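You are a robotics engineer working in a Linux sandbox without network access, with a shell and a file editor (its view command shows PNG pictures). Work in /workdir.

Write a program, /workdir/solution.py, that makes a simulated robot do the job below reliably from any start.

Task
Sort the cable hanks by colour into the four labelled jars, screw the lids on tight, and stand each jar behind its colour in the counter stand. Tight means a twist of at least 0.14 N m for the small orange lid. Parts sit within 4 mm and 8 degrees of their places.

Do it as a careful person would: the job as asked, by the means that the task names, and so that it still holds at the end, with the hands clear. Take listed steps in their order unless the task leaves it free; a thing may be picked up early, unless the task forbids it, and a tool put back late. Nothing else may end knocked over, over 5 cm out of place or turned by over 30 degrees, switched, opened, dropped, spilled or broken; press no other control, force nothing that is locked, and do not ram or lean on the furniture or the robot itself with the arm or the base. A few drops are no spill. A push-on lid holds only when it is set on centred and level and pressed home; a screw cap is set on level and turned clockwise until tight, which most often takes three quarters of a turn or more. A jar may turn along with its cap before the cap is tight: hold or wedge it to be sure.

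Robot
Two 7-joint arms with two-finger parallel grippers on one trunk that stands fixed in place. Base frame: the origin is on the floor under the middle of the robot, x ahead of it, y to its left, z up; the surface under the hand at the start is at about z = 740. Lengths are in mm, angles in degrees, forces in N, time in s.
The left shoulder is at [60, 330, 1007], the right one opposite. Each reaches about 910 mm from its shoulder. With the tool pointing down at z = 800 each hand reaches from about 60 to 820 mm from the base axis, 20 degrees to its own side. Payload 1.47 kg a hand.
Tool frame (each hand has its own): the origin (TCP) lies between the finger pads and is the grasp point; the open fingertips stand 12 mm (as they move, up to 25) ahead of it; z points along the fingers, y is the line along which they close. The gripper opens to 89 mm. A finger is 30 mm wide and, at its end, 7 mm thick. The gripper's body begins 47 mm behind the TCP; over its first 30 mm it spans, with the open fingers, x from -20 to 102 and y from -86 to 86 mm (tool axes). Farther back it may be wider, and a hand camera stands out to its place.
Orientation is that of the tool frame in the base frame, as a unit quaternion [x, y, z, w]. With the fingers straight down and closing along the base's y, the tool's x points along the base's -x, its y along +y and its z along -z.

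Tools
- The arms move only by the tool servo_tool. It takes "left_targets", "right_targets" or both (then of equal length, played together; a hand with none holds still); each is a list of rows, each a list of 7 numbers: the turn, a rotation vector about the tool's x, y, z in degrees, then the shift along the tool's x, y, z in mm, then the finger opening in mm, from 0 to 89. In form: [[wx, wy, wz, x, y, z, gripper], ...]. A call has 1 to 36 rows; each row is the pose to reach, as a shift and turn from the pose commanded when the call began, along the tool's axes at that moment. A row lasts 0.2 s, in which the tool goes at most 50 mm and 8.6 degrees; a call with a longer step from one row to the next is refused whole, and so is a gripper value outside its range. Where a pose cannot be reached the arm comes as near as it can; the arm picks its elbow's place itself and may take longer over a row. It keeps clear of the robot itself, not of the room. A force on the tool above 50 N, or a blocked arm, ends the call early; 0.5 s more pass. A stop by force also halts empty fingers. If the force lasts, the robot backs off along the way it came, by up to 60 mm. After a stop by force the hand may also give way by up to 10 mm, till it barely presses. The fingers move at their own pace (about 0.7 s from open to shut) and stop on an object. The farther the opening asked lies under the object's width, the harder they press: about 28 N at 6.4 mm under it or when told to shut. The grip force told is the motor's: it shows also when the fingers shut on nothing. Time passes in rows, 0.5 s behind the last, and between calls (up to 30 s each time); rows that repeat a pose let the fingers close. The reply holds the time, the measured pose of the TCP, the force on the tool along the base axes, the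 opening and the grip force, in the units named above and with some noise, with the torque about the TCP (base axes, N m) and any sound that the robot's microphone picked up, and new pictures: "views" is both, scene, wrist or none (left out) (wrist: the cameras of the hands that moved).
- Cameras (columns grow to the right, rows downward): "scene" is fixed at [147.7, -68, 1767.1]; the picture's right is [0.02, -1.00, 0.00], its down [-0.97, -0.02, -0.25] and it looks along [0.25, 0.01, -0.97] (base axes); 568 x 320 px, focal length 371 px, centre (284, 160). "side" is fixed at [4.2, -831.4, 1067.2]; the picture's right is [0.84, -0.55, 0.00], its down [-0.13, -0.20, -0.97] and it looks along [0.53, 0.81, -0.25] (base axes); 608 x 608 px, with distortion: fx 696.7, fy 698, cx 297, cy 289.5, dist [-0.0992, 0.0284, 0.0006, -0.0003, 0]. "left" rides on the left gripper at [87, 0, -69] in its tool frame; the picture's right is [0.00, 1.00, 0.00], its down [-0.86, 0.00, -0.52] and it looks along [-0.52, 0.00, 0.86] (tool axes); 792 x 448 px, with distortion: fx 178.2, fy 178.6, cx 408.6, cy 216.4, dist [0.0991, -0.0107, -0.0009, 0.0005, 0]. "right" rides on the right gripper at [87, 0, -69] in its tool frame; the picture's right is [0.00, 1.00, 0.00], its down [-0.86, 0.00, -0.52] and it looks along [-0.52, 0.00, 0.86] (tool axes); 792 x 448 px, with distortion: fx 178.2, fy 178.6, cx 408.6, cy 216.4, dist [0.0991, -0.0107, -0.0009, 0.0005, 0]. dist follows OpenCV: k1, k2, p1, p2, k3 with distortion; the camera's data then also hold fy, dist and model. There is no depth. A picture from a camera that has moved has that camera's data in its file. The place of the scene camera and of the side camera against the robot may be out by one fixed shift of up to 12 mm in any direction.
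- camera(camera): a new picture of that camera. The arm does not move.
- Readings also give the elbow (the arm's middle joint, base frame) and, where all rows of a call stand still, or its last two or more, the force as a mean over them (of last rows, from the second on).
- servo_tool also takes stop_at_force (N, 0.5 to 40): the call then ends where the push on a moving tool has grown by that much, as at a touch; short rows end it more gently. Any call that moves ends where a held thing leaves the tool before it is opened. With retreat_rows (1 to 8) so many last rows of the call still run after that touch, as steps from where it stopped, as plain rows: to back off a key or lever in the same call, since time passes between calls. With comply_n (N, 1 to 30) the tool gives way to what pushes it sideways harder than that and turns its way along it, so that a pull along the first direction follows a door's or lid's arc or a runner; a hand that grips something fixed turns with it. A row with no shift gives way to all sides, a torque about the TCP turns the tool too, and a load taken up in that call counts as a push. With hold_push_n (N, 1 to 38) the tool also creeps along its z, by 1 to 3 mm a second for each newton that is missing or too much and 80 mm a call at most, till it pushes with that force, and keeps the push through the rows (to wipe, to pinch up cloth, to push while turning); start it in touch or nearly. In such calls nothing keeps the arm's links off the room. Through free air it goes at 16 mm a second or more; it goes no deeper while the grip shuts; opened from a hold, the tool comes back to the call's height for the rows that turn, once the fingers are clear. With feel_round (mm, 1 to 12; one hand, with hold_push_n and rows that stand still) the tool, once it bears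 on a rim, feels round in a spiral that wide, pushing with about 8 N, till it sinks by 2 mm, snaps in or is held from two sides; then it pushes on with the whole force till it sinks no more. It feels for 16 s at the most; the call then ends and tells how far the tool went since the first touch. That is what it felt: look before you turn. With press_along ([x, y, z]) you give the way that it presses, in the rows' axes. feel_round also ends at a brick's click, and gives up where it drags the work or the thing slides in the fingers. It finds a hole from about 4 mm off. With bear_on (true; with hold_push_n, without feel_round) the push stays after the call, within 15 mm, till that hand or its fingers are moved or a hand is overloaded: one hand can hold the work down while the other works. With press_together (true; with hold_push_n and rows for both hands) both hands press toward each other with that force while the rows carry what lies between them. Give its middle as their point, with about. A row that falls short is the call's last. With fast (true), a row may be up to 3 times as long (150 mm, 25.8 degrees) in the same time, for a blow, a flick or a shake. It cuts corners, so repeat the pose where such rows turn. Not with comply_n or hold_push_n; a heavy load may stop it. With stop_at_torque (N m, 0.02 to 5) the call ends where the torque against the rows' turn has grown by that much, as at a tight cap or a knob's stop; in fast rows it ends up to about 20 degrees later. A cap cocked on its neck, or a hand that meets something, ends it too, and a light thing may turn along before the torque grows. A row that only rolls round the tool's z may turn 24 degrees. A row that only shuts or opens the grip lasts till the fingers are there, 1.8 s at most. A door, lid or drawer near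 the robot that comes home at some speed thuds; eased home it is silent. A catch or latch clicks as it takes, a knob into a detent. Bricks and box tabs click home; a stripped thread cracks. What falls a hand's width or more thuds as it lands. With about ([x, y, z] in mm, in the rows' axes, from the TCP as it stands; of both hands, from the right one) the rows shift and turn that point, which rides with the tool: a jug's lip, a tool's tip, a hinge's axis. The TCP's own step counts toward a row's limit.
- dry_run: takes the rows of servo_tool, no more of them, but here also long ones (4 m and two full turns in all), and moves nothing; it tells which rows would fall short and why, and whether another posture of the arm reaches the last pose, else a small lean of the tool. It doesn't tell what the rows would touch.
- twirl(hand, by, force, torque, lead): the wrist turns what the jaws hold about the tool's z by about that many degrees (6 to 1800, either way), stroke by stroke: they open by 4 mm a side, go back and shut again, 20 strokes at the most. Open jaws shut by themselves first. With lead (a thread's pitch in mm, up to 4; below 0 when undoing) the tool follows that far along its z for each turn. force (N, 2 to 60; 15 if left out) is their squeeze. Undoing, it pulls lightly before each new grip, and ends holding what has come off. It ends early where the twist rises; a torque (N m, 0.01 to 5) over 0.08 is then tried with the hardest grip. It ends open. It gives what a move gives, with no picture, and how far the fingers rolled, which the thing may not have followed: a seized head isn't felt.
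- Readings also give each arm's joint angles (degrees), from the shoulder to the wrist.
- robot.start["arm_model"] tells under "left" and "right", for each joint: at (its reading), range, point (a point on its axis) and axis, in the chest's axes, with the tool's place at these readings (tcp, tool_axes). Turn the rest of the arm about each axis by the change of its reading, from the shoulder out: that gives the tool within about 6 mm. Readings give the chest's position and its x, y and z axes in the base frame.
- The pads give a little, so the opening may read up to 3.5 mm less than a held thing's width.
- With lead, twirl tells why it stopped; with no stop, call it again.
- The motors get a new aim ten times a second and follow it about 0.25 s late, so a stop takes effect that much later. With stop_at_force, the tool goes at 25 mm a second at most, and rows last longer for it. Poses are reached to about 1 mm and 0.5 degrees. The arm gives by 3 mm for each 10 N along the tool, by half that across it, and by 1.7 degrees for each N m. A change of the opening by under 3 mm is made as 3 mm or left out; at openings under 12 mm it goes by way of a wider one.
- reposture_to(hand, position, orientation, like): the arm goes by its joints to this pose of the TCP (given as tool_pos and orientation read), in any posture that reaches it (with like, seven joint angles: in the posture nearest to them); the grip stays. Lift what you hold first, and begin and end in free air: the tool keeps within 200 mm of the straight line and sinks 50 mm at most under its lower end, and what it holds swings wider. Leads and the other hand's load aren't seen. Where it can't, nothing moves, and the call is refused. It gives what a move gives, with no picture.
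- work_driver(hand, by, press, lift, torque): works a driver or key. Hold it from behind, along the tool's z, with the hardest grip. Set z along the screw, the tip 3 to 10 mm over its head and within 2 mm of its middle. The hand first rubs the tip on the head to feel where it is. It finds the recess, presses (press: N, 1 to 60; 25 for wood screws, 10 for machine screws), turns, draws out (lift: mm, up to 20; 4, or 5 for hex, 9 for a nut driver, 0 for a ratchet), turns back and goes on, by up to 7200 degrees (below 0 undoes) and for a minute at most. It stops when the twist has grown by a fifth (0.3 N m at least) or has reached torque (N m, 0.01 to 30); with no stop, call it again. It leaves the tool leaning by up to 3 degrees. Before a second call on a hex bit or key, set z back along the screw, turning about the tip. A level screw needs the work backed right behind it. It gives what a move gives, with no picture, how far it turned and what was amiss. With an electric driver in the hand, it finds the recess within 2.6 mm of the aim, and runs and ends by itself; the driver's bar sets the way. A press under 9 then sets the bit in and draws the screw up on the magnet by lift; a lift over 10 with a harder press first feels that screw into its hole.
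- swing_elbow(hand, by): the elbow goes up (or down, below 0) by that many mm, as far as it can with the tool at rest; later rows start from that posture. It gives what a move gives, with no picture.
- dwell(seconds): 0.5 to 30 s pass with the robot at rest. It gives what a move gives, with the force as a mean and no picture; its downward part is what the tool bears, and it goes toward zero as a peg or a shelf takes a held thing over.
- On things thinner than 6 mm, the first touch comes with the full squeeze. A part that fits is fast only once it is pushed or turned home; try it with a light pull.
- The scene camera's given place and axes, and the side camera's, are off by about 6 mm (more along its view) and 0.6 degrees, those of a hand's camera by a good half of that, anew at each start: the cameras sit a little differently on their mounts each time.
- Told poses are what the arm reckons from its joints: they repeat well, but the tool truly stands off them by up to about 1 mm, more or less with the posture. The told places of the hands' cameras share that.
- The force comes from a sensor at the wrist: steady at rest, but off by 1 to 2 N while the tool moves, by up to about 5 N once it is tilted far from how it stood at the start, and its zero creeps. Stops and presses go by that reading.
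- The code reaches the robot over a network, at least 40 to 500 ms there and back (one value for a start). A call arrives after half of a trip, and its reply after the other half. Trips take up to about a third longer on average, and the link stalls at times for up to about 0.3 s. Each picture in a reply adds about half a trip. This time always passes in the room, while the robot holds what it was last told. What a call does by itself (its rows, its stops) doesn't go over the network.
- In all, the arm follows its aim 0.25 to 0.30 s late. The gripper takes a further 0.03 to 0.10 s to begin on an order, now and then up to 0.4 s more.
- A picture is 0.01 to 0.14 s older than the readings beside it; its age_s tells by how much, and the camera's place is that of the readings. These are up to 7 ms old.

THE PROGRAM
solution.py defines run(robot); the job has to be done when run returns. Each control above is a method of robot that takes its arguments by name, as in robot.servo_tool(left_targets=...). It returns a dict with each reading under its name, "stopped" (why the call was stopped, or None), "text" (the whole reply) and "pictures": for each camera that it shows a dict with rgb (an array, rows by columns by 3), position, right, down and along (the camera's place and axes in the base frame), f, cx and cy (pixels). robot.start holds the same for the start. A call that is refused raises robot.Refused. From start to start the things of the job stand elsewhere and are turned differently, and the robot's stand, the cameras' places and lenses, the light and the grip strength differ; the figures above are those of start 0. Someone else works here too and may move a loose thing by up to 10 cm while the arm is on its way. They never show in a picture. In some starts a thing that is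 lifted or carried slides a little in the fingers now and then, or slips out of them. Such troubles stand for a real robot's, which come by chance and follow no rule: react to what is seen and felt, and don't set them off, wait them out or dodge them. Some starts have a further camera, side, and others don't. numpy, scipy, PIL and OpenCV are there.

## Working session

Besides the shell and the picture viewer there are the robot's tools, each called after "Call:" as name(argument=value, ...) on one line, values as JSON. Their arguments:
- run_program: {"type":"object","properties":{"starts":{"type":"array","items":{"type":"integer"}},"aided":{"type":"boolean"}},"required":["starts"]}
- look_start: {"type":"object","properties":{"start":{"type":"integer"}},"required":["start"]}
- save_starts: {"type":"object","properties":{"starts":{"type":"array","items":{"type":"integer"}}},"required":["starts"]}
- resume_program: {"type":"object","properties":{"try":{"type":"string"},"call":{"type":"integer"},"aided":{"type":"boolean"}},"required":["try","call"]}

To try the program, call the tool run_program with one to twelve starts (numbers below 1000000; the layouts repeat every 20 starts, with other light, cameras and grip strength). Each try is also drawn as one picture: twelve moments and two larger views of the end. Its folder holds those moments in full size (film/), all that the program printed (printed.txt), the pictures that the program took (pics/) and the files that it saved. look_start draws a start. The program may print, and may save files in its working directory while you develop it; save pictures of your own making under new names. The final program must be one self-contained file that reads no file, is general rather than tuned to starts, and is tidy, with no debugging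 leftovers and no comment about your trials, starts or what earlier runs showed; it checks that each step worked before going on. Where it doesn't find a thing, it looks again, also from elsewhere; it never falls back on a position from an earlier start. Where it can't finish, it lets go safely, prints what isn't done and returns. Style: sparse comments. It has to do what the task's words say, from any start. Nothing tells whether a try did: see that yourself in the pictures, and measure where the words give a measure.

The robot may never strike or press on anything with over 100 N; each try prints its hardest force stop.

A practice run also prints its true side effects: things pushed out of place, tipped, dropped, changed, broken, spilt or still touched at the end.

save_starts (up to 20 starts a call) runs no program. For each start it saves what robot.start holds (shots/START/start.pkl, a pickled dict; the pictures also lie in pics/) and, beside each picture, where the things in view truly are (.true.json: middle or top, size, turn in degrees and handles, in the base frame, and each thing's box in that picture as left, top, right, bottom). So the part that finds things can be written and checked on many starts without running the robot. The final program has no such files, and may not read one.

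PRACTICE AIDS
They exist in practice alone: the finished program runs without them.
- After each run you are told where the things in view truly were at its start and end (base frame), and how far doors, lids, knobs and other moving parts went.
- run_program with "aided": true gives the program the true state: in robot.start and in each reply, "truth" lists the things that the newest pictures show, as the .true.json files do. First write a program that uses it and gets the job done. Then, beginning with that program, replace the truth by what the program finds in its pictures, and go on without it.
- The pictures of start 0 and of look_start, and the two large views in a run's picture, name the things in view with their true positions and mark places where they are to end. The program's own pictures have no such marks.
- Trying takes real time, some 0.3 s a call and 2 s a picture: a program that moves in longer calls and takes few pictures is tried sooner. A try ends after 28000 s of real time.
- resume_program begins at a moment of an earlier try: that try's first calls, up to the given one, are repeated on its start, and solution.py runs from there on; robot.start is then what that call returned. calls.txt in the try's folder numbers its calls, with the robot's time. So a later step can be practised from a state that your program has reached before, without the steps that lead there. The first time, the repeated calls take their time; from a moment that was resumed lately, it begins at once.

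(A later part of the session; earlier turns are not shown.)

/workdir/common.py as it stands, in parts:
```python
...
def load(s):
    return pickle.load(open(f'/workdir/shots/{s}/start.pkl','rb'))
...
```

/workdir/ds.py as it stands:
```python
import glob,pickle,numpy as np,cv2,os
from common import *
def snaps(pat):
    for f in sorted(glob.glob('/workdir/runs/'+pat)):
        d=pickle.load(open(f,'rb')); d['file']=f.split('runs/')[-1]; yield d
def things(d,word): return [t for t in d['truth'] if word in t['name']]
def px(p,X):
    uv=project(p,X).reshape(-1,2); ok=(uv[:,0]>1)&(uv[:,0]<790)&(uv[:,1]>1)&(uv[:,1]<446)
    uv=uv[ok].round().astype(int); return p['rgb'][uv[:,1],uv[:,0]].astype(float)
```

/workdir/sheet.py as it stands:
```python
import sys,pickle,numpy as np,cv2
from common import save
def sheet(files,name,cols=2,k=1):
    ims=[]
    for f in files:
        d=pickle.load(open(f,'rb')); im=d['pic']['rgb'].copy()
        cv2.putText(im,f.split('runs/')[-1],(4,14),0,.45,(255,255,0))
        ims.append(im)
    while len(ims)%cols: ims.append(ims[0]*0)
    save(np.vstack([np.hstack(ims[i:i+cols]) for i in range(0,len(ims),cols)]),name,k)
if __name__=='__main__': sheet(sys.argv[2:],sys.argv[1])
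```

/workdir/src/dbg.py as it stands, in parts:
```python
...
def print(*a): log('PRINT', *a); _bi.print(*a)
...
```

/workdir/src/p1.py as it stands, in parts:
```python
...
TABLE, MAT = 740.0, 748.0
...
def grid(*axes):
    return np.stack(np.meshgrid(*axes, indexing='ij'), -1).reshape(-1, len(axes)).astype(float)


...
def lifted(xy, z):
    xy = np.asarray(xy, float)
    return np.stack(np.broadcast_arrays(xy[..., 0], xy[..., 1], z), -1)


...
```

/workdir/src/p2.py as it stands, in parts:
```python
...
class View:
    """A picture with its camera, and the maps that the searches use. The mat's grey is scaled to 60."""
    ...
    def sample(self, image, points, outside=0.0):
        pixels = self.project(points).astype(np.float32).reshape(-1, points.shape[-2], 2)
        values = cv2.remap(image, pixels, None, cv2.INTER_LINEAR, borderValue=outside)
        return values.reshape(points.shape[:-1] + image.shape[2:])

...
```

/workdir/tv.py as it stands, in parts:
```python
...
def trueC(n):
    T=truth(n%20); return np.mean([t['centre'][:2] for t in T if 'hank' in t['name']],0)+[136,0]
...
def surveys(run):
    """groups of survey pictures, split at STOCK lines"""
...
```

View /workdir/v/a.png

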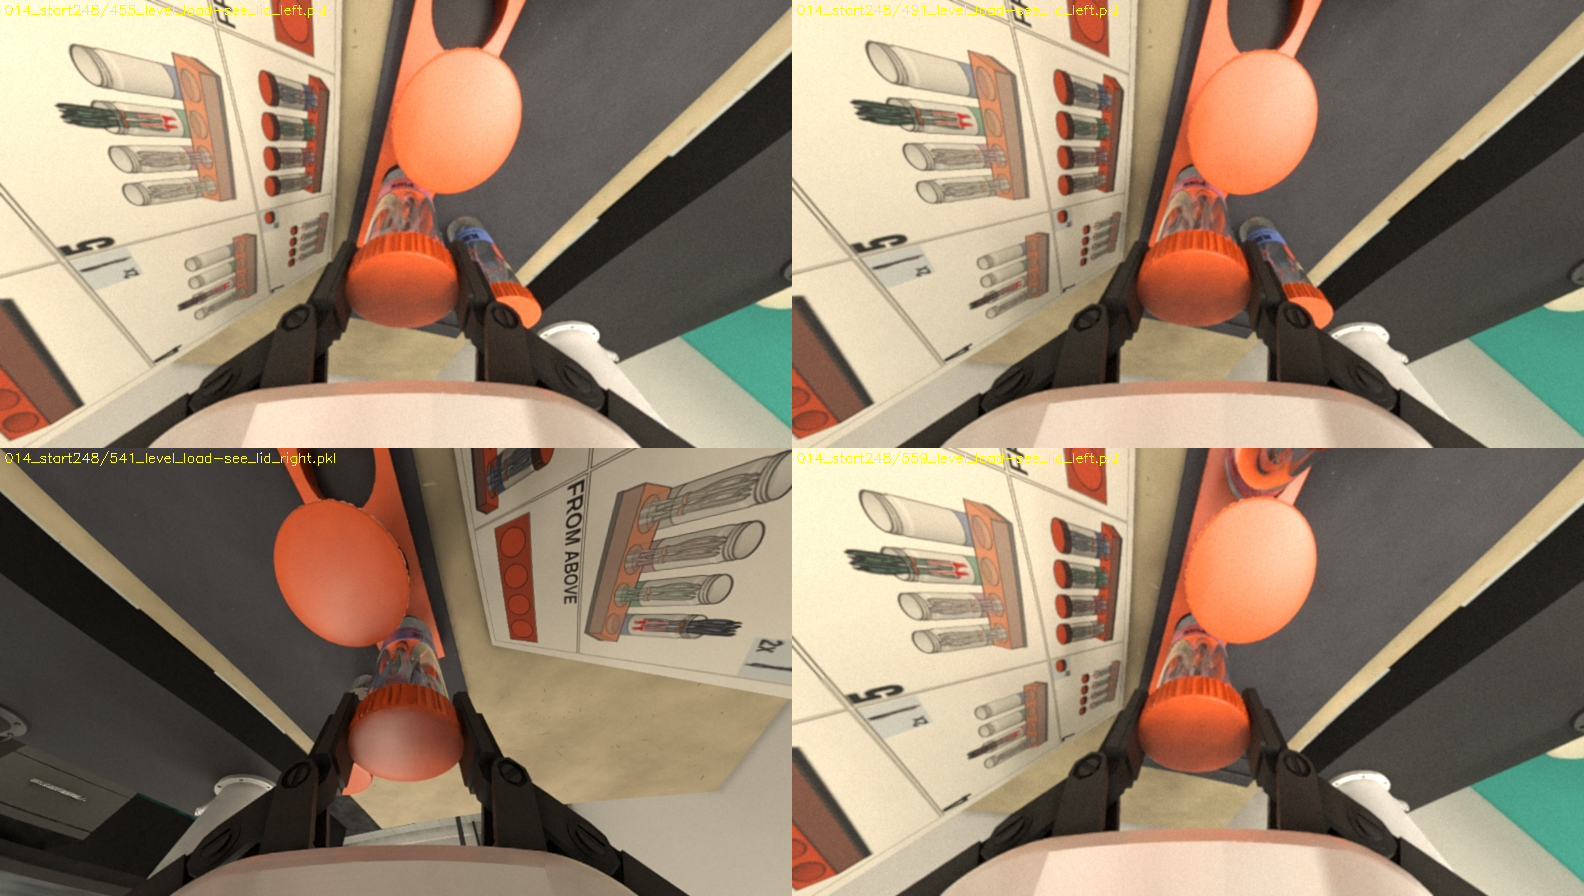

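```bash
cd /workdir; for s in 242 245 251; do echo == $s; awk '/level_load|insert|SEE lid|labelled jar|let_go/' runs/014_start$s/log.txt | awk '/stand_jar\/level_load/{on=1} on' | sed 's/q \[[^]]*\]//; s/\["stopped.*/STOP/; s/\[.stopped.*/STOP/' | cut -c1-170; done
```

```text
== 242
493 t916.1 stand_jar/level_load/go l [598.3 123.1 926.6 59.7 0.1]  F [-0.4 0.5 -0.6] T [-0.09 -0.06 -0.01] w 58.2 
      > pink labelled jar [598.0 124.0 860.0] yaw -5.0 tilt 1 rel [0 -0 67]
494 t0.0 PIC level_load-see_lid l
   SEE lid [598.2 122.0 928.4] axis [0.4 0.4] err [0.1 -2.1 -3.6] true tilt 1
495 t917.3 insert/settle/go l [597.9 124.1 923.4 59.7 -0.2]  F [-0.4 0.5 -0.4] T [-0.09 -0.05 0.00] w 58.2 
      > pink labelled jar [598.0 124.0 856.0] yaw -5.0 tilt 0 rel [0 -0 67]
496 t918.2 insert/settle/go l [598.6 124.4 924.0 59.7 0.6]  F [-0.3 0.8 -0.6] T [-0.10 -0.04 0.00] w 58.2 
      > pink labelled jar [599.0 125.0 857.0] yaw -5.0 tilt 1 rel [0 -0 67]
497 t919.6 stand_jar/insert/feel l [598.5 124.2 923.6 59.7 0.5]  F [-0.4 0.5 -0.4] T [-0.08 -0.05 -0.01] w 58.2 
498 t922.9 stand_jar/insert/go l [598.9 123.7 892.9 59.6 0.1]  F [-0.1 -0.1 0.9] T [-0.13 -0.04 0.00] w 58.2 STOP
      > pink labelled jar [599.0 124.0 826.0] yaw -5.0 tilt 0 rel [0 -0 67]
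499 t924.0 stand_jar/insert/go l [598.8 123.8 892.8 59.6 0.1]  F [-0.2 -0.2 2.3] T [-0.22 -0.09 0.02] w 58.2 
500 t925.1 stand_jar/let_go/fingers l [598.3 124.7 890.8 59.6 0.4]  F [0.0 0.5 0.1] T [-0.08 -0.01 0.00] w 71.7 
      > green labelled jar [598.0 46.0 857.0] yaw -71.0 tilt 1 rel [-0 0 67]
509 t940.3 stand_jar/level_load/go l [598.7 47.6 924.7 79.6 -0.2]  F [-0.4 0.5 -0.6] T [-0.08 -0.05 0.00] w 58.2 
510 t0.0 PIC level_load-see_lid l
   SEE lid [599.7 46.9 927.5] axis [0.8 -0.6] err [0.6 -1.0 -2.5] true tilt 1
511 t941.7 insert/settle/go l [597.4 47.6 923.2 79.6 -0.2]  F [-0.5 0.6 -0.6] T [-0.09 -0.09 0.00] w 58.2 
      > green labelled jar [598.0 48.0 855.0] yaw -71.0 tilt 1 rel [1 0 68]
512 t943.0 stand_jar/insert/feel l [597.5 47.3 923.2 79.6 -0.2]  F [-0.3 0.4 -0.5] T [-0.08 -0.06 0.00] w 58.2 
513 t946.1 stand_jar/insert/go l [598.0 48.2 893.7 79.6 -0.1]  F [-0.2 0.5 0.9] T [-0.09 -0.06 0.00] w 58.2 STOP
      > green labelled jar [597.0 48.0 826.0] yaw -71.0 tilt 1 rel [-0 -1 68]
514 t947.5 stand_jar/insert/go l [598.1 48.1 893.7 79.6 -0.1]  F [-0.2 0.6 0.9] T [-0.07 -0.03 0.00] w 58.2 STOP
515 t948.8 stand_jar/let_go/fingers l [598.0 48.0 893.7 79.6 0.3]  F [-0.1 0.6 0.3] T [-0.10 -0.02 0.01] w 72.3 
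      > blue labelled jar [597.0 -30.0 859.0] yaw 44.0 tilt 0 rel [-1 -1 67]
524 t966.2 stand_jar/level_load/go l [598.7 -28.6 926.0 80.0 0.0]  F [-0.1 0.2 -0.2] T [-0.04 -0.01 0.00] w 57.9 
      > blue labelled jar [599.0 -29.0 859.0] yaw 44.0 tilt 0 rel [-0 0 67]
525 t0.0 PIC level_load-see_lid l
   SEE lid [599.3 -30.1 929.2] axis [0.4 -0.8] err [0.3 -1.0 -2.8] true tilt 0
526 t967.7 insert/settle/go l [598.0 -27.6 922.9 80.0 0.0]  F [-0.1 0.3 -0.5] T [-0.04 -0.02 0.00] w 57.9 
      > blue labelled jar [598.0 -28.0 856.0] yaw 44.0 tilt 0 rel [-0 -0 67]
527 t969.0 stand_jar/insert/feel l [598.0 -27.7 922.9 80.0 0.0]  F [-0.1 0.3 -0.5] T [-0.05 0.00 0.00] w 57.9 
528 t972.3 stand_jar/insert/go l [598.4 -27.4 893.1 80.0 0.0]  F [0.0 0.0 1.1] T [-0.11 -0.06 0.00] w 57.9 STOP
      > blue labelled jar [598.0 -28.0 826.0] yaw 44.0 tilt 1 rel [-1 0 67]
529 t973.6 stand_jar/insert/go l [598.1 -27.8 893.0 80.0 0.3]  F [-0.3 -0.1 0.8] T [-0.09 -0.02 0.00] w 57.9 STOP
530 t975.6 stand_jar/let_go/fingers l [598.6 -26.2 891.9 80.0 0.3]  F [-0.2 0.4 0.2] T [-0.08 -0.03 0.00] w 72.0 
      > white labelled jar [600.0 199.0 859.0] yaw -134.0 tilt 0 rel [1 -0 66]
539 t995.4 stand_jar/level_load/go l [597.7 198.6 925.0 -60.1 -0.1]  F [-0.5 0.6 -0.8] T [-0.09 -0.06 0.00] w 57.9 
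      > white labelled jar [598.0 198.0 859.0] yaw -134.0 tilt 0 rel [1 -0 66]
540 t0.0 PIC level_load-see_lid l
   SEE lid [597.6 197.3 928.8] axis [-0.4 0.7] err [-0.3 -0.8 -3.2] true tilt 0
541 t996.6 insert/settle/go l [598.8 200.2 922.4 -60.1 -0.1]  F [-0.4 0.3 -0.4] T [-0.05 -0.08 0.00] w 57.9 
      > white labelled jar [599.0 200.0 857.0] yaw -134.0 tilt 0 rel [0 -0 65]
542 t997.9 stand_jar/insert/feel l [598.9 200.3 922.2 -60.1 -0.1]  F [-0.6 0.5 -0.6] T [-0.09 -0.08 0.00] w 57.9 
543 t1001.2 stand_jar/insert/go l [598.2 200.3 892.0 -60.1 -0.0]  F [-0.6 0.3 1.0] T [-0.06 -0.06 0.00] w 57.9 STOP
      > white labelled jar [599.0 200.0 826.0] yaw -134.0 tilt 0 rel [1 -0 66]
544 t1002.1 stand_jar/insert/go l [598.6 200.7 891.9 -60.1 0.2]  F [-0.5 0.5 3.3] T [0.08 -0.01 0.00] w 57.9 
545 t1003.2 stand_jar/let_go/fingers l [597.7 200.0 888.6 -60.1 0.2]  F [-0.3 0.3 0.3] T [-0.06 -0.05 0.00] w 72.0 
== 245
429 t774.6 stand_jar/level_load/go r [598.2 -52.6 926.0 110.4 0.1]  F [1.8 -1.0 0.0] T [0.16 0.27 0.00] w 58.4 
430 t0.0 PIC level_load-see_lid r
   SEE lid [598.7 -52.5 929.3] axis [0.4 -0.7] err [0.6 -1.4 -2.7] true tilt 0
431 t775.8 insert/settle/go r [598.3 -52.4 922.5 110.0 0.1]  F [1.6 -0.9 0.2] T [0.14 0.24 0.00] w 58.4 
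      > green labelled jar [597.0 -51.0 856.0] yaw 57.0 tilt 0 rel [2 -1 67]
432 t777.0 stand_jar/insert/feel r [598.3 -52.4 922.8 110.0 0.1]  F [1.7 -0.7 0.4] T [0.10 0.26 0.00] w 58.4 
433 t778.8 stand_jar/insert/go r [598.2 -53.3 914.2 110.0 0.1]  F [1.3 -1.0 0.9] T [0.13 0.22 0.01] w 58.4 STOP
      > green labelled jar [597.0 -51.0 848.0] yaw 57.0 tilt 0 rel [2 -0 66]
434 t780.1 stand_jar/insert/feel r [598.1 -53.2 914.2 110.4 -0.2]  F [0.9 -2.1 3.8] T [0.17 0.30 0.01] w 58.4 
435 t781.0 stand_jar/insert/go r [597.3 -53.2 919.6 110.4 0.0]  F [1.7 -1.0 -0.2] T [0.16 0.25 0.00] w 58.4 
      > green labelled jar [597.0 -51.0 853.0] yaw 57.0 tilt 0 rel [2 0 67]
436 t781.9 insert/settle/go r [598.0 -54.7 923.4 110.4 0.0]  F [1.1 -0.7 -0.1] T [0.12 0.18 -0.01] w 58.4 
      > green labelled jar [597.0 -53.0 857.0] yaw 57.0 tilt 0 rel [2 -0 66]
437 t782.8 insert/settle/go r [597.0 -54.1 923.1 110.4 -0.2]  F [1.7 -0.7 -0.3] T [0.12 0.26 0.00] w 58.4 
438 t784.1 stand_jar/insert/feel r [597.0 -54.1 923.0 110.4 0.0]  F [1.5 -1.0 -0.2] T [0.15 0.22 -0.01] w 58.4 
439 t785.8 stand_jar/insert/go r [597.5 -54.1 914.4 110.4 0.0]  F [1.6 -0.6 1.1] T [0.10 0.24 0.00] w 58.4 STOP
      > green labelled jar [597.0 -52.0 848.0] yaw 57.0 tilt 0 rel [2 0 66]
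440 t787.0 stand_jar/insert/feel r [597.8 -54.0 914.3 110.4 -0.1]  F [1.5 -1.0 3.7] T [0.10 0.36 0.01] w 58.4 
441 t787.9 stand_jar/insert/go r [597.3 -54.4 919.8 110.4 0.4]  F [1.7 -0.4 -0.2] T [0.07 0.26 -0.01] w 58.4 
      > green labelled jar [597.0 -52.0 853.0] yaw 57.0 tilt 1 rel [2 0 67]
442 t788.8 insert/settle/go r [599.2 -54.3 922.7 110.4 -0.5]  F [1.5 -0.9 -0.3] T [0.14 0.22 -0.01] w 58.4 
      > green labelled jar [598.0 -53.0 856.0] yaw 57.0 tilt 0 rel [2 -1 67]
443 t790.1 stand_jar/insert/feel r [599.1 -54.1 923.0 110.4 -0.4]  F [1.6 -0.6 -0.4] T [0.10 0.23 -0.01] w 58.4 
444 t793.5 stand_jar/insert/go r [598.4 -54.2 892.6 110.4 -0.1]  F [1.4 -1.0 1.0] T [0.16 0.22 0.00] w 58.4 STOP
      > green labelled jar [598.0 -53.0 826.0] yaw 57.0 tilt 0 rel [1 0 67]
445 t794.7 stand_jar/insert/go r [598.5 -54.2 892.6 110.4 -0.1]  F [1.5 -0.9 0.9] T [0.12 0.23 0.00] w 58.4 STOP
446 t795.8 stand_jar/let_go/fingers r [598.5 -54.2 892.6 110.4 -0.1]  F [1.6 -0.8 0.6] T [0.13 0.23 0.00] w 72.4 
      > pink labelled jar [598.0 22.0 859.0] yaw -95.0 tilt 0 rel [1 0 66]
457 t816.0 stand_jar/level_load/go l [599.0 22.7 926.6 -89.9 -0.1]  F [0.9 -0.1 -0.8] T [0.01 0.13 0.00] w 58.4 
458 t0.0 PIC level_load-see_lid l
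   SEE lid [598.4 23.2 929.6] axis [-0.0 0.5] err [-0.5 1.1 -3.4] true tilt 0
459 t817.2 insert/settle/go l [598.8 22.8 922.4 -89.8 -0.2]  F [0.9 -0.1 -0.8] T [0.01 0.13 0.00] w 58.4 
      > pink labelled jar [599.0 22.0 856.0] yaw -95.0 tilt 0 rel [1 -0 66]
460 t818.5 stand_jar/insert/feel l [598.9 22.7 922.8 -89.8 -0.2]  F [0.8 0.0 -0.8] T [0.00 0.13 0.00] w 58.4 
461 t821.6 stand_jar/insert/go l [598.8 23.4 892.5 -89.8 0.4]  F [0.7 0.4 0.4] T [0.10 0.14 -0.01] w 58.4 STOP
      > pink labelled jar [599.0 22.0 826.0] yaw -95.0 tilt 0 rel [1 -0 67]
462 t822.5 stand_jar/insert/go l [598.6 23.1 892.5 -89.9 0.3]  F [0.9 1.2 3.0] T [0.19 0.16 0.00] w 58.4 
463 t823.6 stand_jar/let_go/fingers l [597.9 22.5 889.6 -89.9 0.3]  F [0.8 -0.2 0.3] T [0.02 0.11 0.01] w 72.4 
      > blue labelled jar [597.0 -127.0 860.0] yaw 44.0 tilt 1 rel [1 -1 66]
474 t845.3 stand_jar/level_load/go r [598.7 -129.1 927.1 80.0 -0.3]  F [1.5 -1.0 -0.5] T [0.16 0.22 0.00] w 58.4 
      > blue labelled jar [598.0 -128.0 861.0] yaw 45.0 tilt 0 rel [1 -1 66]
475 t0.0 PIC level_load-see_lid r
   SEE lid [599.0 -129.1 931.1] axis [0.3 -1.1] err [1.0 -0.9 -2.9] true tilt 0
476 t846.5 insert/settle/go r [598.1 -128.7 921.3 79.3 0.1]  F [1.0 -1.0 -0.4] T [0.16 0.14 0.00] w 58.4 
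      > blue labelled jar [597.0 -127.0 855.0] yaw 44.0 tilt 1 rel [1 -1 66]
477 t847.8 stand_jar/insert/feel r [597.8 -128.5 921.4 79.3 0.1]  F [1.2 -1.0 -0.3] T [0.16 0.18 0.00] w 58.4 
478 t850.8 stand_jar/insert/go r [598.4 -128.9 892.5 79.3 0.1]  F [1.6 -1.4 1.2] T [0.14 0.22 0.00] w 58.4 STOP
      > blue labelled jar [598.0 -128.0 826.0] yaw 44.0 tilt 0 rel [1 -1 66]
479 t852.0 stand_jar/insert/go r [598.6 -129.0 892.5 79.1 0.2]  F [1.9 -1.8 0.8] T [0.03 0.08 -0.01] w 58.4 STOP
480 t853.1 stand_jar/let_go/fingers r [598.6 -128.9 892.6 79.3 0.2]  F [1.8 -1.4 0.5] T [0.21 0.26 0.00] w 72.0 
      > white labelled jar [599.0 100.0 858.0] yaw -150.0 tilt 1 rel [-1 0 67]
489 t870.6 stand_jar/level_load/go r [597.4 99.6 926.2 -60.1 0.1]  F [1.9 -0.7 -0.3] T [0.13 0.28 0.01] w 58.4 
      > white labelled jar [596.0 100.0 859.0] yaw -150.0 tilt 1 rel [-1 1 67]
490 t0.0 PIC level_load-see_lid r
   SEE lid [596.9 100.2 928.9] axis [-0.2 1.1] err [-0.1 -1.0 -3.1] true tilt 0
491 t871.8 insert/settle/go r [598.8 98.6 923.1 -60.1 0.1]  F [2.1 -0.4 -0.1] T [0.07 0.31 0.00] w 58.4 
      > white labelled jar [598.0 100.0 856.0] yaw -150.0 tilt 1 rel [-2 -0 67]
492 t873.0 stand_jar/insert/feel r [598.7 98.6 922.7 -60.1 0.1]  F [1.7 -0.5 -0.2] T [0.09 0.26 0.00] w 58.4 
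493 t876.2 stand_jar/insert/go r [598.6 98.5 893.6 -60.1 -0.4]  F [1.8 -1.3 0.8] T [0.13 0.22 0.00] w 58.4 STOP
      > white labelled jar [597.0 100.0 826.0] yaw -150.0 tilt 1 rel [-2 1 68]
494 t877.6 stand_jar/insert/go r [598.6 98.5 893.6 -60.1 -0.4]  F [1.6 -1.4 1.1] T [0.15 0.21 0.00] w 58.4 STOP
495 t878.7 stand_jar/let_go/fingers r [598.6 98.5 893.5 -60.1 -0.5]  F [1.9 -1.0 0.5] T [0.16 0.29 0.00] w 72.0 
== 251
441 t754.8 stand_jar/level_load/go r [649.9 -153.3 925.5 110.0 0.2]  F [0.0 0.2 -0.4] T [-0.04 0.01 0.00] w 58.4 
442 t0.0 PIC level_load-see_lid r
   SEE lid [649.9 -154.0 929.1] axis [0.2 -0.1] err [0.9 -1.0 -2.9] true tilt 0
443 t755.7 insert/settle/go r [648.5 -152.3 922.6 110.0 0.0]  F [0.1 0.2 -0.8] T [-0.04 0.02 0.01] w 58.4 
      > green labelled jar [648.0 -152.0 856.0] yaw -65.0 tilt 0 rel [0 -1 67]
444 t756.5 insert/settle/go r [648.8 -153.1 922.1 110.0 -0.5]  F [-0.1 0.2 -0.7] T [-0.03 -0.01 0.02] w 58.4 
      > green labelled jar [649.0 -154.0 856.0] yaw -65.0 tilt 1 rel [-0 -0 66]
445 t757.7 stand_jar/insert/feel r [648.8 -153.1 922.1 110.0 -0.5]  F [-0.1 0.1 -0.8] T [-0.01 0.00 0.01] w 58.4 
446 t759.2 stand_jar/insert/go r [648.6 -153.0 913.8 110.0 -0.5]  F [0.0 0.4 -0.9] T [-0.05 0.01 0.01] w 58.4 STOP
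      > green labelled jar [648.0 -153.0 847.0] yaw -65.0 tilt 1 rel [1 -1 67]
447 t760.4 stand_jar/insert/feel r [649.1 -153.0 906.5 110.0 -0.5]  F [-0.2 0.5 -0.5] T [-0.08 -0.01 0.02] w 58.4 
      > green labelled jar [649.0 -153.0 840.0] yaw -65.0 tilt 1 rel [1 -0 66]
448 t761.4 stand_jar/insert/go r [649.2 -153.8 923.1 110.0 0.1]  F [0.0 0.4 -0.6] T [-0.06 0.01 0.01] w 58.4 
      > green labelled jar [648.0 -154.0 856.0] yaw -65.0 tilt 0 rel [0 -1 67]
449 t762.1 insert/settle/go r [648.8 -150.7 922.2 110.0 -0.6]  F [0.0 0.2 -0.7] T [-0.03 0.02 0.01] w 58.4 
      > green labelled jar [649.0 -151.0 856.0] yaw -65.0 tilt 1 rel [0 0 66]
450 t763.4 stand_jar/insert/feel r [648.8 -150.6 922.0 110.0 -0.6]  F [0.0 0.3 -0.7] T [-0.05 0.01 0.01] w 58.4 
451 t766.3 stand_jar/insert/go r [649.0 -151.4 892.8 110.0 0.2]  F [0.1 -1.4 0.7] T [-0.24 0.01 0.01] w 58.4 STOP
      > green labelled jar [649.0 -151.0 826.0] yaw -65.0 tilt 0 rel [0 0 67]
452 t767.5 stand_jar/insert/go r [648.9 -151.4 892.8 110.0 0.2]  F [0.0 -0.9 0.6] T [-0.19 -0.03 0.01] w 58.4 STOP
453 t768.5 stand_jar/let_go/fingers r [648.8 -150.4 892.9 110.0 0.2]  F [-0.2 0.3 0.1] T [-0.05 -0.02 0.02] w 72.1 
      > pink labelled jar [647.0 -78.0 858.0] yaw -67.0 tilt 0 rel [0 -1 68]
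462 t783.6 stand_jar/level_load/go r [648.3 -78.0 925.7 79.8 -0.3]  F [-0.2 0.2 -0.8] T [-0.04 -0.02 0.02] w 58.8 
463 t0.0 PIC level_load-see_lid r
   SEE lid [648.0 -77.8 928.9] axis [-2.0 0.8] err [0.3 -0.9 -2.1] true tilt 1
464 t784.5 insert/settle/go r [649.4 -77.7 922.6 79.8 -0.3]  F [-0.4 0.0 -0.8] T [0.00 -0.05 0.02] w 58.8 
      > pink labelled jar [649.0 -78.0 855.0] yaw -67.0 tilt 1 rel [0 -0 68]
465 t785.7 stand_jar/insert/feel r [649.4 -77.7 922.6 79.8 -0.3]  F [-0.4 0.0 -0.8] T [0.00 -0.06 0.02] w 58.8 
466 t788.7 stand_jar/insert/go r [649.6 -77.3 893.9 79.8 -0.2]  F [0.0 0.2 0.1] T [-0.01 -0.03 0.02] w 58.8 STOP
      > pink labelled jar [649.0 -77.0 826.0] yaw -67.0 tilt 0 rel [0 -1 68]
467 t789.9 stand_jar/insert/go r [649.7 -77.3 893.9 79.8 -0.3]  F [-0.2 0.0 0.4] T [0.02 -0.04 0.01] w 58.8 STOP
468 t790.9 stand_jar/let_go/fingers r [649.6 -77.3 893.9 79.8 -0.3]  F [-0.3 0.3 0.0] T [-0.04 -0.02 0.01] w 71.8 
      > white labelled jar [649.0 -1.0 859.0] yaw -60.0 tilt 1 rel [-17 -0 65]
477 t806.3 stand_jar/level_load/go r [648.9 -1.5 926.3 70.3 15.2]  F [-0.2 -0.1 -0.9] T [0.02 -0.01 0.02] w 58.8 
478 t0.0 PIC level_load-see_lid r
   SEE lid [648.5 -1.7 929.3] axis [-3.0 -1.1] err [0.9 0.5 -1.7] true tilt 1
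479 t807.2 insert/settle/go r [650.1 -1.1 923.6 70.3 15.3]  F [-0.2 0.2 -0.7] T [-0.02 -0.01 0.00] w 58.8 
      > white labelled jar [650.0 0.0 856.0] yaw -60.0 tilt 1 rel [-17 0 65]
480 t808.0 insert/settle/go r [649.3 -2.3 923.0 70.3 15.2]  F [0.0 0.2 -1.0] T [-0.02 0.00 0.02] w 58.8 
      > white labelled jar [649.0 -2.0 855.0] yaw -60.0 tilt 1 rel [-18 -1 66]
481 t809.2 stand_jar/insert/feel r [649.4 -2.2 923.0 70.2 15.3]  F [0.0 0.1 -0.9] T [0.00 0.01 0.02] w 58.8 
482 t812.3 stand_jar/insert/go r [649.0 -1.7 894.1 70.2 15.2]  F [-0.7 0.2 0.6] T [-0.04 0.08 0.02] w 58.8 STOP
      > white labelled jar [649.0 -1.0 826.0] yaw -60.0 tilt 1 rel [-17 -0 66]
483 t813.5 stand_jar/insert/go r [648.9 -1.6 894.1 70.2 15.2]  F [-0.2 0.3 0.9] T [-0.04 0.08 0.02] w 58.8 STOP
484 t814.5 stand_jar/let_go/fingers r [648.9 -1.6 894.1 70.2 15.2]  F [-0.2 0.2 0.5] T [-0.05 0.00 0.01] w 71.8 
      > blue labelled jar [649.0 -229.0 859.0] yaw 43.0 tilt 1 rel [1 -1 68]
493 t829.6 stand_jar/level_load/go r [649.3 -229.4 926.8 80.0 -0.4]  F [0.1 0.2 -0.7] T [-0.03 0.04 0.01] w 58.8 
494 t0.0 PIC level_load-see_lid r
   SEE lid [648.9 -229.8 928.2] axis [0.1 -0.1] err [-0.1 -0.8 -2.8] true tilt 1
495 t830.5 insert/settle/go r [649.4 -230.0 925.3 80.0 0.3]  F [-0.2 0.6 -0.6] T [-0.08 0.00 0.01] w 58.8 
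      > blue labelled jar [649.0 -229.0 856.0] yaw 43.0 tilt 0 rel [1 -1 69]
496 t831.3 insert/settle/go r [649.2 -229.2 924.4 80.0 -0.4]  F [0.0 0.1 -0.5] T [0.00 0.02 0.01] w 58.8 
      > blue labelled jar [648.0 -229.0 855.0] yaw 43.0 tilt 1 rel [1 -1 69]
497 t832.5 stand_jar/insert/feel r [649.2 -229.2 924.4 80.0 -0.4]  F [0.1 -0.1 -0.5] T [0.01 0.03 0.01] w 58.8 
498 t835.5 stand_jar/insert/go r [649.7 -229.1 894.9 80.0 -0.2]  F [-0.1 0.0 0.5] T [0.00 -0.02 0.02] w 58.8 STOP
      > blue labelled jar [649.0 -229.0 826.0] yaw 43.0 tilt 0 rel [0 -1 69]
499 t836.8 stand_jar/insert/go r [650.6 -228.8 894.9 80.0 -0.2]  F [-0.3 0.0 0.9] T [0.00 -0.03 0.01] w 58.8 STOP
500 t837.8 stand_jar/let_go/fingers r [649.3 -229.1 895.0 80.0 -0.2]  F [-0.3 0.2 0.2] T [-0.02 -0.03 0.01] w 71.8 
```

```bash
cd /workdir; cat > k13.py <<'E'
from tv import *
import glob
G=[]
for s in list(range(20))+list(range(1000,1020)):
    st=load(s); C=trueC(s)
    mat=lifted(C+grid(np.arange(-240,-50,8),np.arange(-260,261,8)),MAT)
    for c in ('left','right'):
        v=View(st['pictures'][c]); ok=v.sample(v.seen,mat)>.9
        G.append(np.median(v.sample(v.rgb,mat)[ok],0))
G=np.array(G); print(np.percentile(G,[0,2,10,50,90,98,100],axis=0))
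E
python3 k13.py; grep -h STOCK runs/01[0-9]*/log.txt | sed 's/.*\] \(\[[0-9 ]*\] \[[0-9 ]*\]\)$/\1/' | uniq
```

```text
[[46.  42.6 41.8]
 [46.3 46.4 45.3]
 [50.8 49.8 49.4]
 [57.7 56.5 56.2]
 [68.  64.6 64.7]
 [76.2 73.2 70.5]
 [81.4 78.8 76.7]]
[71 69 67] [74 71 69]
[72 70 69] [73 70 68]
[75 73 72] [71 69 67]
[73 71 70] [71 69 66]
[73 71 70] [69 67 65]
[73 68 67] [59 56 56]
[73 68 67] [60 56 54]
[75 70 70] [62 59 58]
[72 66 66] [59 56 54]
[70 65 65] [64 60 59]
[57 50 47] [58 56 56]
[59 52 49] [57 56 55]
[60 53 49] [57 55 55]
[57 50 48] [101 95 94]
[56 50 48] [104 98 96]
[56 50 48] [104 99 97]
[56 49 47] [108 101 99]
[60 61 63] [59 59 60]
[66 61 58] [64 59 54]
[87 81 77] [74 69 63]
[72 69 68] [76 71 68]
```

```bash
cd /workdir; grep -H STOCK runs/012*/log.txt | cut -c1-160; python3 sheet.py a $(python3 - <<'E'
from tv import *
print(*surveys('014_start248')[0][:4], *surveys('012_start229')[0][4:8])
E
); python3 - <<'E'
import cv2
a=cv2.imread('/workdir/v/a.png'); cv2.imwrite('/workdir/v/a.png',cv2.resize(a,None,fx=.8,fy=.8,interpolation=cv2.INTER_AREA))
E
```

```text
runs/012_start220/log.txt:   STOCK 4.6s mounts [4.3 -1.4 -0.6 -0.2 -0.0 0.1] [-1.0 4.0 1.8 -0.0 0.2 -0.0] [71 69 67] [74 71 69]
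runs/012_start220/log.txt:   STOCK 4.4s mounts [4.1 -1.7 -1.0 -0.2 -0.0 0.0] [-1.4 3.6 2.1 0.1 0.1 -0.1] [72 70 69] [73 70 68]
runs/012_start220/log.txt:   STOCK 7.6s mounts [4.5 -1.6 -1.4 -0.2 0.1 -0.0] [-1.0 3.9 1.7 -0.0 0.2 -0.2] [75 73 72] [71 69 67]
runs/012_start220/log.txt:   STOCK 7.7s mounts [4.1 -1.7 -1.6 -0.2 -0.0 -0.1] [-1.1 5.5 1.0 -0.2 0.2 -0.2] [73 71 70] [71 69 66]
runs/012_start220/log.txt:   STOCK 7.3s mounts [4.6 -1.4 -1.2 -0.2 0.1 -0.1] [-0.9 4.5 1.8 -0.1 0.2 -0.1] [73 71 70] [69 67 65]
runs/012_start220/log.txt:   STOCK 2.9s mounts [4.6 -1.4 -1.2 -0.2 0.1 -0.1] [-0.9 4.5 1.8 -0.1 0.2 -0.1] [73 71 70] [69 67 65]
runs/012_start220/log.txt:   STOCK 2.3s mounts [4.6 -1.4 -1.2 -0.2 0.1 -0.1] [-0.9 4.5 1.8 -0.1 0.2 -0.1] [73 71 70] [69 67 65]
runs/012_start220/log.txt:   STOCK 2.5s mounts [4.6 -1.4 -1.2 -0.2 0.1 -0.1] [-0.9 4.5 1.8 -0.1 0.2 -0.1] [73 71 70] [69 67 65]
runs/012_start220/log.txt:   STOCK 4.6s mounts [4.6 -1.4 -1.2 -0.2 0.1 -0.1] [-0.9 4.5 1.8 -0.1 0.2 -0.1] [73 71 70] [69 67 65]
runs/012_start220/log.txt:   STOCK 4.9s mounts [4.6 -1.4 -1.2 -0.2 0.1 -0.1] [-0.9 4.5 1.8 -0.1 0.2 -0.1] [73 71 70] [69 67 65]
runs/012_start220/log.txt:   STOCK 4.8s mounts [4.6 -1.4 -1.2 -0.2 0.1 -0.1] [-0.9 4.5 1.8 -0.1 0.2 -0.1] [73 71 70] [69 67 65]
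runs/012_start220/log.txt:   STOCK 4.7s mounts [4.6 -1.4 -1.2 -0.2 0.1 -0.1] [-0.9 4.5 1.8 -0.1 0.2 -0.1] [73 71 70] [69 67 65]
runs/012_start220/log.txt:   STOCK 4.9s mounts [4.6 -1.4 -1.2 -0.2 0.1 -0.1] [-0.9 4.5 1.8 -0.1 0.2 -0.1] [73 71 70] [69 67 65]
runs/012_start223/log.txt:   STOCK 4.4s mounts [2.0 -3.1 -1.5 -0.3 0.0 -0.1] [-2.3 -4.8 0.7 0.2 -0.0 -0.3] [73 68 67] [59 56 56]
runs/012_start223/log.txt:   STOCK 4.3s mounts [1.2 -3.0 -1.5 -0.4 -0.1 -0.2] [-2.2 -5.3 1.1 0.2 -0.0 -0.2] [73 68 67] [60 56 54]
runs/012_start223/log.txt:   STOCK 7.4s mounts [2.2 -2.8 -2.0 -0.4 0.0 -0.1] [-2.1 -5.0 0.9 0.2 0.0 -0.2] [75 70 70] [62 59 58]
runs/012_start223/log.txt:   STOCK 7.9s mounts [1.6 -2.4 -2.5 -0.4 -0.1 0.0] [-2.8 -4.8 0.5 0.2 -0.1 -0.2] [72 66 66] [59 56 54]
runs/012_start223/log.txt:   STOCK 7.7s mounts [1.7 -2.8 -1.6 -0.4 -0.0 -0.1] [-2.0 -4.8 0.8 0.2 -0.0 -0.1] [70 65 65] [64 60 59]
runs/012_start223/log.txt:   STOCK 2.1s mounts [1.7 -2.8 -1.6 -0.4 -0.0 -0.1] [-2.0 -4.8 0.8 0.2 -0.0 -0.1] [70 65 65] [64 60 59]
runs/012_start223/log.txt:   STOCK 2.1s mounts [1.7 -2.8 -1.6 -0.4 -0.0 -0.1] [-2.0 -4.8 0.8 0.2 -0.0 -0.1] [70 65 65] [64 60 59]
runs/012_start223/log.txt:   STOCK 3.6s mounts [1.7 -2.8 -1.6 -0.4 -0.0 -0.1] [-2.0 -4.8 0.8 0.2 -0.0 -0.1] [70 65 65] [64 60 59]
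runs/012_start223/log.txt:   STOCK 2.9s mounts [1.7 -2.8 -1.6 -0.4 -0.0 -0.1] [-2.0 -4.8 0.8 0.2 -0.0 -0.1] [70 65 65] [64 60 59]
runs/012_start223/log.txt:   STOCK 2.1s mounts [1.7 -2.8 -1.6 -0.4 -0.0 -0.1] [-2.0 -4.8 0.8 0.2 -0.0 -0.1] [70 65 65] [64 60 59]
runs/012_start223/log.txt:   STOCK 4.3s mounts [1.7 -2.8 -1.6 -0.4 -0.0 -0.1] [-2.0 -4.8 0.8 0.2 -0.0 -0.1] [70 65 65] [64 60 59]
runs/012_start223/log.txt:   STOCK 5.0s mounts [1.7 -2.8 -1.6 -0.4 -0.0 -0.1] [-2.0 -4.8 0.8 0.2 -0.0 -0.1] [70 65 65] [64 60 59]
runs/012_start223/log.txt:   STOCK 4.1s mounts [1.7 -2.8 -1.6 -0.4 -0.0 -0.1] [-2.0 -4.8 0.8 0.2 -0.0 -0.1] [70 65 65] [64 60 59]
runs/012_start223/log.txt:   STOCK 3.8s mounts [1.7 -2.8 -1.6 -0.4 -0.0 -0.1] [-2.0 -4.8 0.8 0.2 -0.0 -0.1] [70 65 65] [64 60 59]
runs/012_start223/log.txt:   STOCK 4.4s mounts [1.7 -2.8 -1.6 -0.4 -0.0 -0.1] [-2.0 -4.8 0.8 0.2 -0.0 -0.1] [70 65 65] [64 60 59]
runs/012_start226/log.txt:   STOCK 4.6s mounts [0.3 -6.0 3.1 -0.2 0.0 0.4] [4.6 0.3 3.2 -0.2 0.2 0.0] [57 50 47] [58 56 56]
runs/012_start226/log.txt:   STOCK 4.5s mounts [0.1 -6.1 3.1 -0.2 0.0 0.4] [4.5 0.1 3.1 -0.2 0.2 0.0] [59 52 49] [57 56 55]
runs/012_start226/log.txt:   STOCK 7.9s mounts [0.4 -5.6 2.7 -0.2 0.0 0.4] [4.5 -0.2 3.2 -0.1 0.2 0.0] [60 53 49] [57 55 55]
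runs/012_start226/log.txt:   STOCK 2.5s mounts [0.4 -5.6 2.7 -0.2 0.0 0.4] [4.5 -0.2 3.2 -0.1 0.2 0.0] [60 53 49] [57 55 55]
runs/012_start226/log.txt:   STOCK 2.0s mounts [0.4 -5.6 2.7 -0.2 0.0 0.4] [4.5 -0.2 3.2 -0.1 0.2 0.0] [60 53 49] [57 55 55]
runs/012_start226/log.txt:   STOCK 3.9s mounts [0.4 -5.6 2.7 -0.2 0.0 0.4] [4.5 -0.2 3.2 -0.1 0.2 0.0] [60 53 49] [57 55 55]
runs/012_start226/log.txt:   STOCK 4.2s mounts [0.4 -5.6 2.7 -0.2 0.0 0.4] [4.5 -0.2 3.2 -0.1 0.2 0.0] [60 53 49] [57 55 55]
runs/012_start226/log.txt:   STOCK 4.4s mounts [0.4 -5.6 2.7 -0.2 0.0 0.4] [4.5 -0.2 3.2 -0.1 0.2 0.0] [60 53 49] [57 55 55]
runs/012_start226/log.txt:   STOCK 4.0s mounts [0.4 -5.6 2.7 -0.2 0.0 0.4] [4.5 -0.2 3.2 -0.1 0.2 0.0] [60 53 49] [57 55 55]
runs/012_start226/log.txt:   STOCK 4.6s mounts [0.4 -5.6 2.7 -0.2 0.0 0.4] [4.5 -0.2 3.2 -0.1 0.2 0.0] [60 53 49] [57 55 55]
runs/012_start229/log.txt:   STOCK 4.4s mounts [-1.2 1.5 6.9 0.1 -0.1 0.2] [4.3 -2.9 -7.6 0.0 -0.5 -0.2] [57 50 48] [101 95 94]
runs/012_start229/log.txt:   STOCK 7.4s mounts [-1.0 1.9 6.7 0.0 -0.0 0.2] [4.3 -2.4 -8.0 -0.0 -0.5 -0.2] [56 50 48] [104 98 96]
runs/012_start229/log.txt:   STOCK 7.6s mounts [-1.2 1.9 6.9 0.0 -0.1 0.2] [4.6 -1.8 -8.1 -0.1 -0.5 -0.2] [56 50 48] [104 99 97]
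runs/012_start229/log.txt:   STOCK 7.7s mounts [-1.2 2.7 7.0 -0.1 -0.0 0.1] [5.4 -2.4 -7.9 -0.0 -0.4 -0.0] [56 49 47] [108 101 99]
runs/012_start229/log.txt:   STOCK 5.9s mounts [-1.2 2.7 7.0 -0.1 -0.0 0.1] [5.4 -2.4 -7.9 -0.0 -0.4 -0.0] [56 49 47] [108 101 99]
runs/012_start229/log.txt:   STOCK 3.2s mounts [-1.2 2.7 7.0 -0.1 -0.0 0.1] [5.4 -2.4 -7.9 -0.0 -0.4 -0.0] [56 49 47] [108 101 99]
runs/012_start229/log.txt:   STOCK 4.7s mounts [-1.2 2.7 7.0 -0.1 -0.0 0.1] [5.4 -2.4 -7.9 -0.0 -0.4 -0.0] [56 49 47] [108 101 99]
runs/012_start229/log.txt:   STOCK 2.9s mounts [-1.2 2.7 7.0 -0.1 -0.0 0.1] [5.4 -2.4 -7.9 -0.0 -0.4 -0.0] [56 49 47] [108 101 99]
runs/012_start229/log.txt:   STOCK 5.0s mounts [-1.2 2.7 7.0 -0.1 -0.0 0.1] [5.4 -2.4 -7.9 -0.0 -0.4 -0.0] [56 49 47] [108 101 99]
runs/012_start229/log.txt:   STOCK 2.2s mounts [-1.2 2.7 7.0 -0.1 -0.0 0.1] [5.4 -2.4 -7.9 -0.0 -0.4 -0.0] [56 49 47] [108 101 99]
runs/012_start229/log.txt:   STOCK 2.6s mounts [-1.2 2.7 7.0 -0.1 -0.0 0.1] [5.4 -2.4 -7.9 -0.0 -0.4 -0.0] [56 49 47] [108 101 99]
runs/012_start229/log.txt:   STOCK 4.6s mounts [-1.2 2.7 7.0 -0.1 -0.0 0.1] [5.4 -2.4 -7.9 -0.0 -0.4 -0.0] [56 49 47] [108 101 99]
runs/012_start229/log.txt:   STOCK 5.5s mounts [-1.2 2.7 7.0 -0.1 -0.0 0.1] [5.4 -2.4 -7.9 -0.0 -0.4 -0.0] [56 49 47] [108 101 99]
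runs/012_start229/log.txt:   STOCK 5.3s mounts [-1.2 2.7 7.0 -0.1 -0.0 0.1] [5.4 -2.4 -7.9 -0.0 -0.4 -0.0] [56 49 47] [108 101 99]
runs/012_start229/log.txt:   STOCK 3.4s mounts [-1.2 2.7 7.0 -0.1 -0.0 0.1] [5.4 -2.4 -7.9 -0.0 -0.4 -0.0] [56 49 47] [108 101 99]
runs/012_start229/log.txt:   STOCK 5.2s mounts [-1.2 2.7 7.0 -0.1 -0.0 0.1] [5.4 -2.4 -7.9 -0.0 -0.4 -0.0] [56 49 47] [108 101 99]
runs/012_start229/log.txt:   STOCK 6.0s mounts [-1.2 2.7 7.0 -0.1 -0.0 0.1] [5.4 -2.4 -7.9 -0.0 -0.4 -0.0] [56 49 47] [108 101 99]
runs/012_start229/log.txt:   STOCK 5.7s mounts [-1.2 2.7 7.0 -0.1 -0.0 0.1] [5.4 -2.4 -7.9 -0.0 -0.4 -0.0] [56 49 47] [108 101 99]
runs/012_start229/log.txt:   STOCK 6.2s mounts [-1.2 2.7 7.0 -0.1 -0.0 0.1] [5.4 -2.4 -7.9 -0.0 -0.4 -0.0] [56 49 47] [108 101 99]
runs/012_start229/log.txt:   STOCK 6.1s mounts [-1.2 2.7 7.0 -0.1 -0.0 0.1] [5.4 -2.4 -7.9 -0.0 -0.4 -0.0] [56 49 47] [108 101 99]
runs/012_start229/log.txt:   STOCK 3.0s mounts [-1.2 2.7 7.0 -0.1 -0.0 0.1] [5.4 -2.4 -7.9 -0.0 -0.4 -0.0] [56 49 47] [108 101 99]
runs/012_start229/log.txt:   STOCK 5.1s mounts [-1.2 2.7 7.0 -0.1 -0.0 0.1] [5.4 -2.4 -7.9 -0.0 -0.4 -0.0] [56 49 47] [108 101 99]
runs/012_start229/log.txt:   STOCK 5.4s mounts [-1.2 2.7 7.0 -0.1 -0.0 0.1] [5.4 -2.4 -7.9 -0.0 -0.4 -0.0] [56 49 47] [108 101 99]
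runs/012_start229/log.txt:   STOCK 5.5s mounts [-1.2 2.7 7.0 -0.1 -0.0 0.1] [5.4 -2.4 -7.9 -0.0 -0.4 -0.0] [56 49 47] [108 101 99]
runs/012_start229/log.txt:   STOCK 5.5s mounts [-1.2 2.7 7.0 -0.1 -0.0 0.1] [5.4 -2.4 -7.9 -0.0 -0.4 -0.0] [56 49 47] [108 101 99]
runs/012_start229/log.txt:   STOCK 6.1s mounts [-1.2 2.7 7.0 -0.1 -0.0 0.1] [5.4 -2.4 -7.9 -0.0 -0.4 -0.0] [56 49 47] [108 101 99]
runs/012_start229/log.txt:   STOCK 2.4s mounts [-1.2 2.7 7.0 -0.1 -0.0 0.1] [5.4 -2.4 -7.9 -0.0 -0.4 -0.0] [56 49 47] [108 101 99]
runs/012_start229/log.txt:   STOCK 4.7s mounts [-1.2 2.7 7.0 -0.1 -0.0 0.1] [5.4 -2.4 -7.9 -0.0 -0.4 -0.0] [56 49 47] [108 101 99]
runs/012_start229/log.txt:   STOCK 5.3s mounts [-1.2 2.7 7.0 -0.1 -0.0 0.1] [5.4 -2.4 -7.9 -0.0 -0.4 -0.0] [56 49 47] [108 101 99]
runs/012_start229/log.txt:   STOCK 4.6s mounts [-1.2 2.7 7.0 -0.1 -0.0 0.1] [5.4 -2.4 -7.9 -0.0 -0.4 -0.0] [56 49 47] [108 101 99]
runs/012_start229/log.txt:   STOCK 4.8s mounts [-1.2 2.7 7.0 -0.1 -0.0 0.1] [5.4 -2.4 -7.9 -0.0 -0.4 -0.0] [56 49 47] [108 101 99]
runs/012_start229/log.txt:   STOCK 4.6s mounts [-1.2 2.7 7.0 -0.1 -0.0 0.1] [5.4 -2.4 -7.9 -0.0 -0.4 -0.0] [56 49 47] [108 101 99]
```

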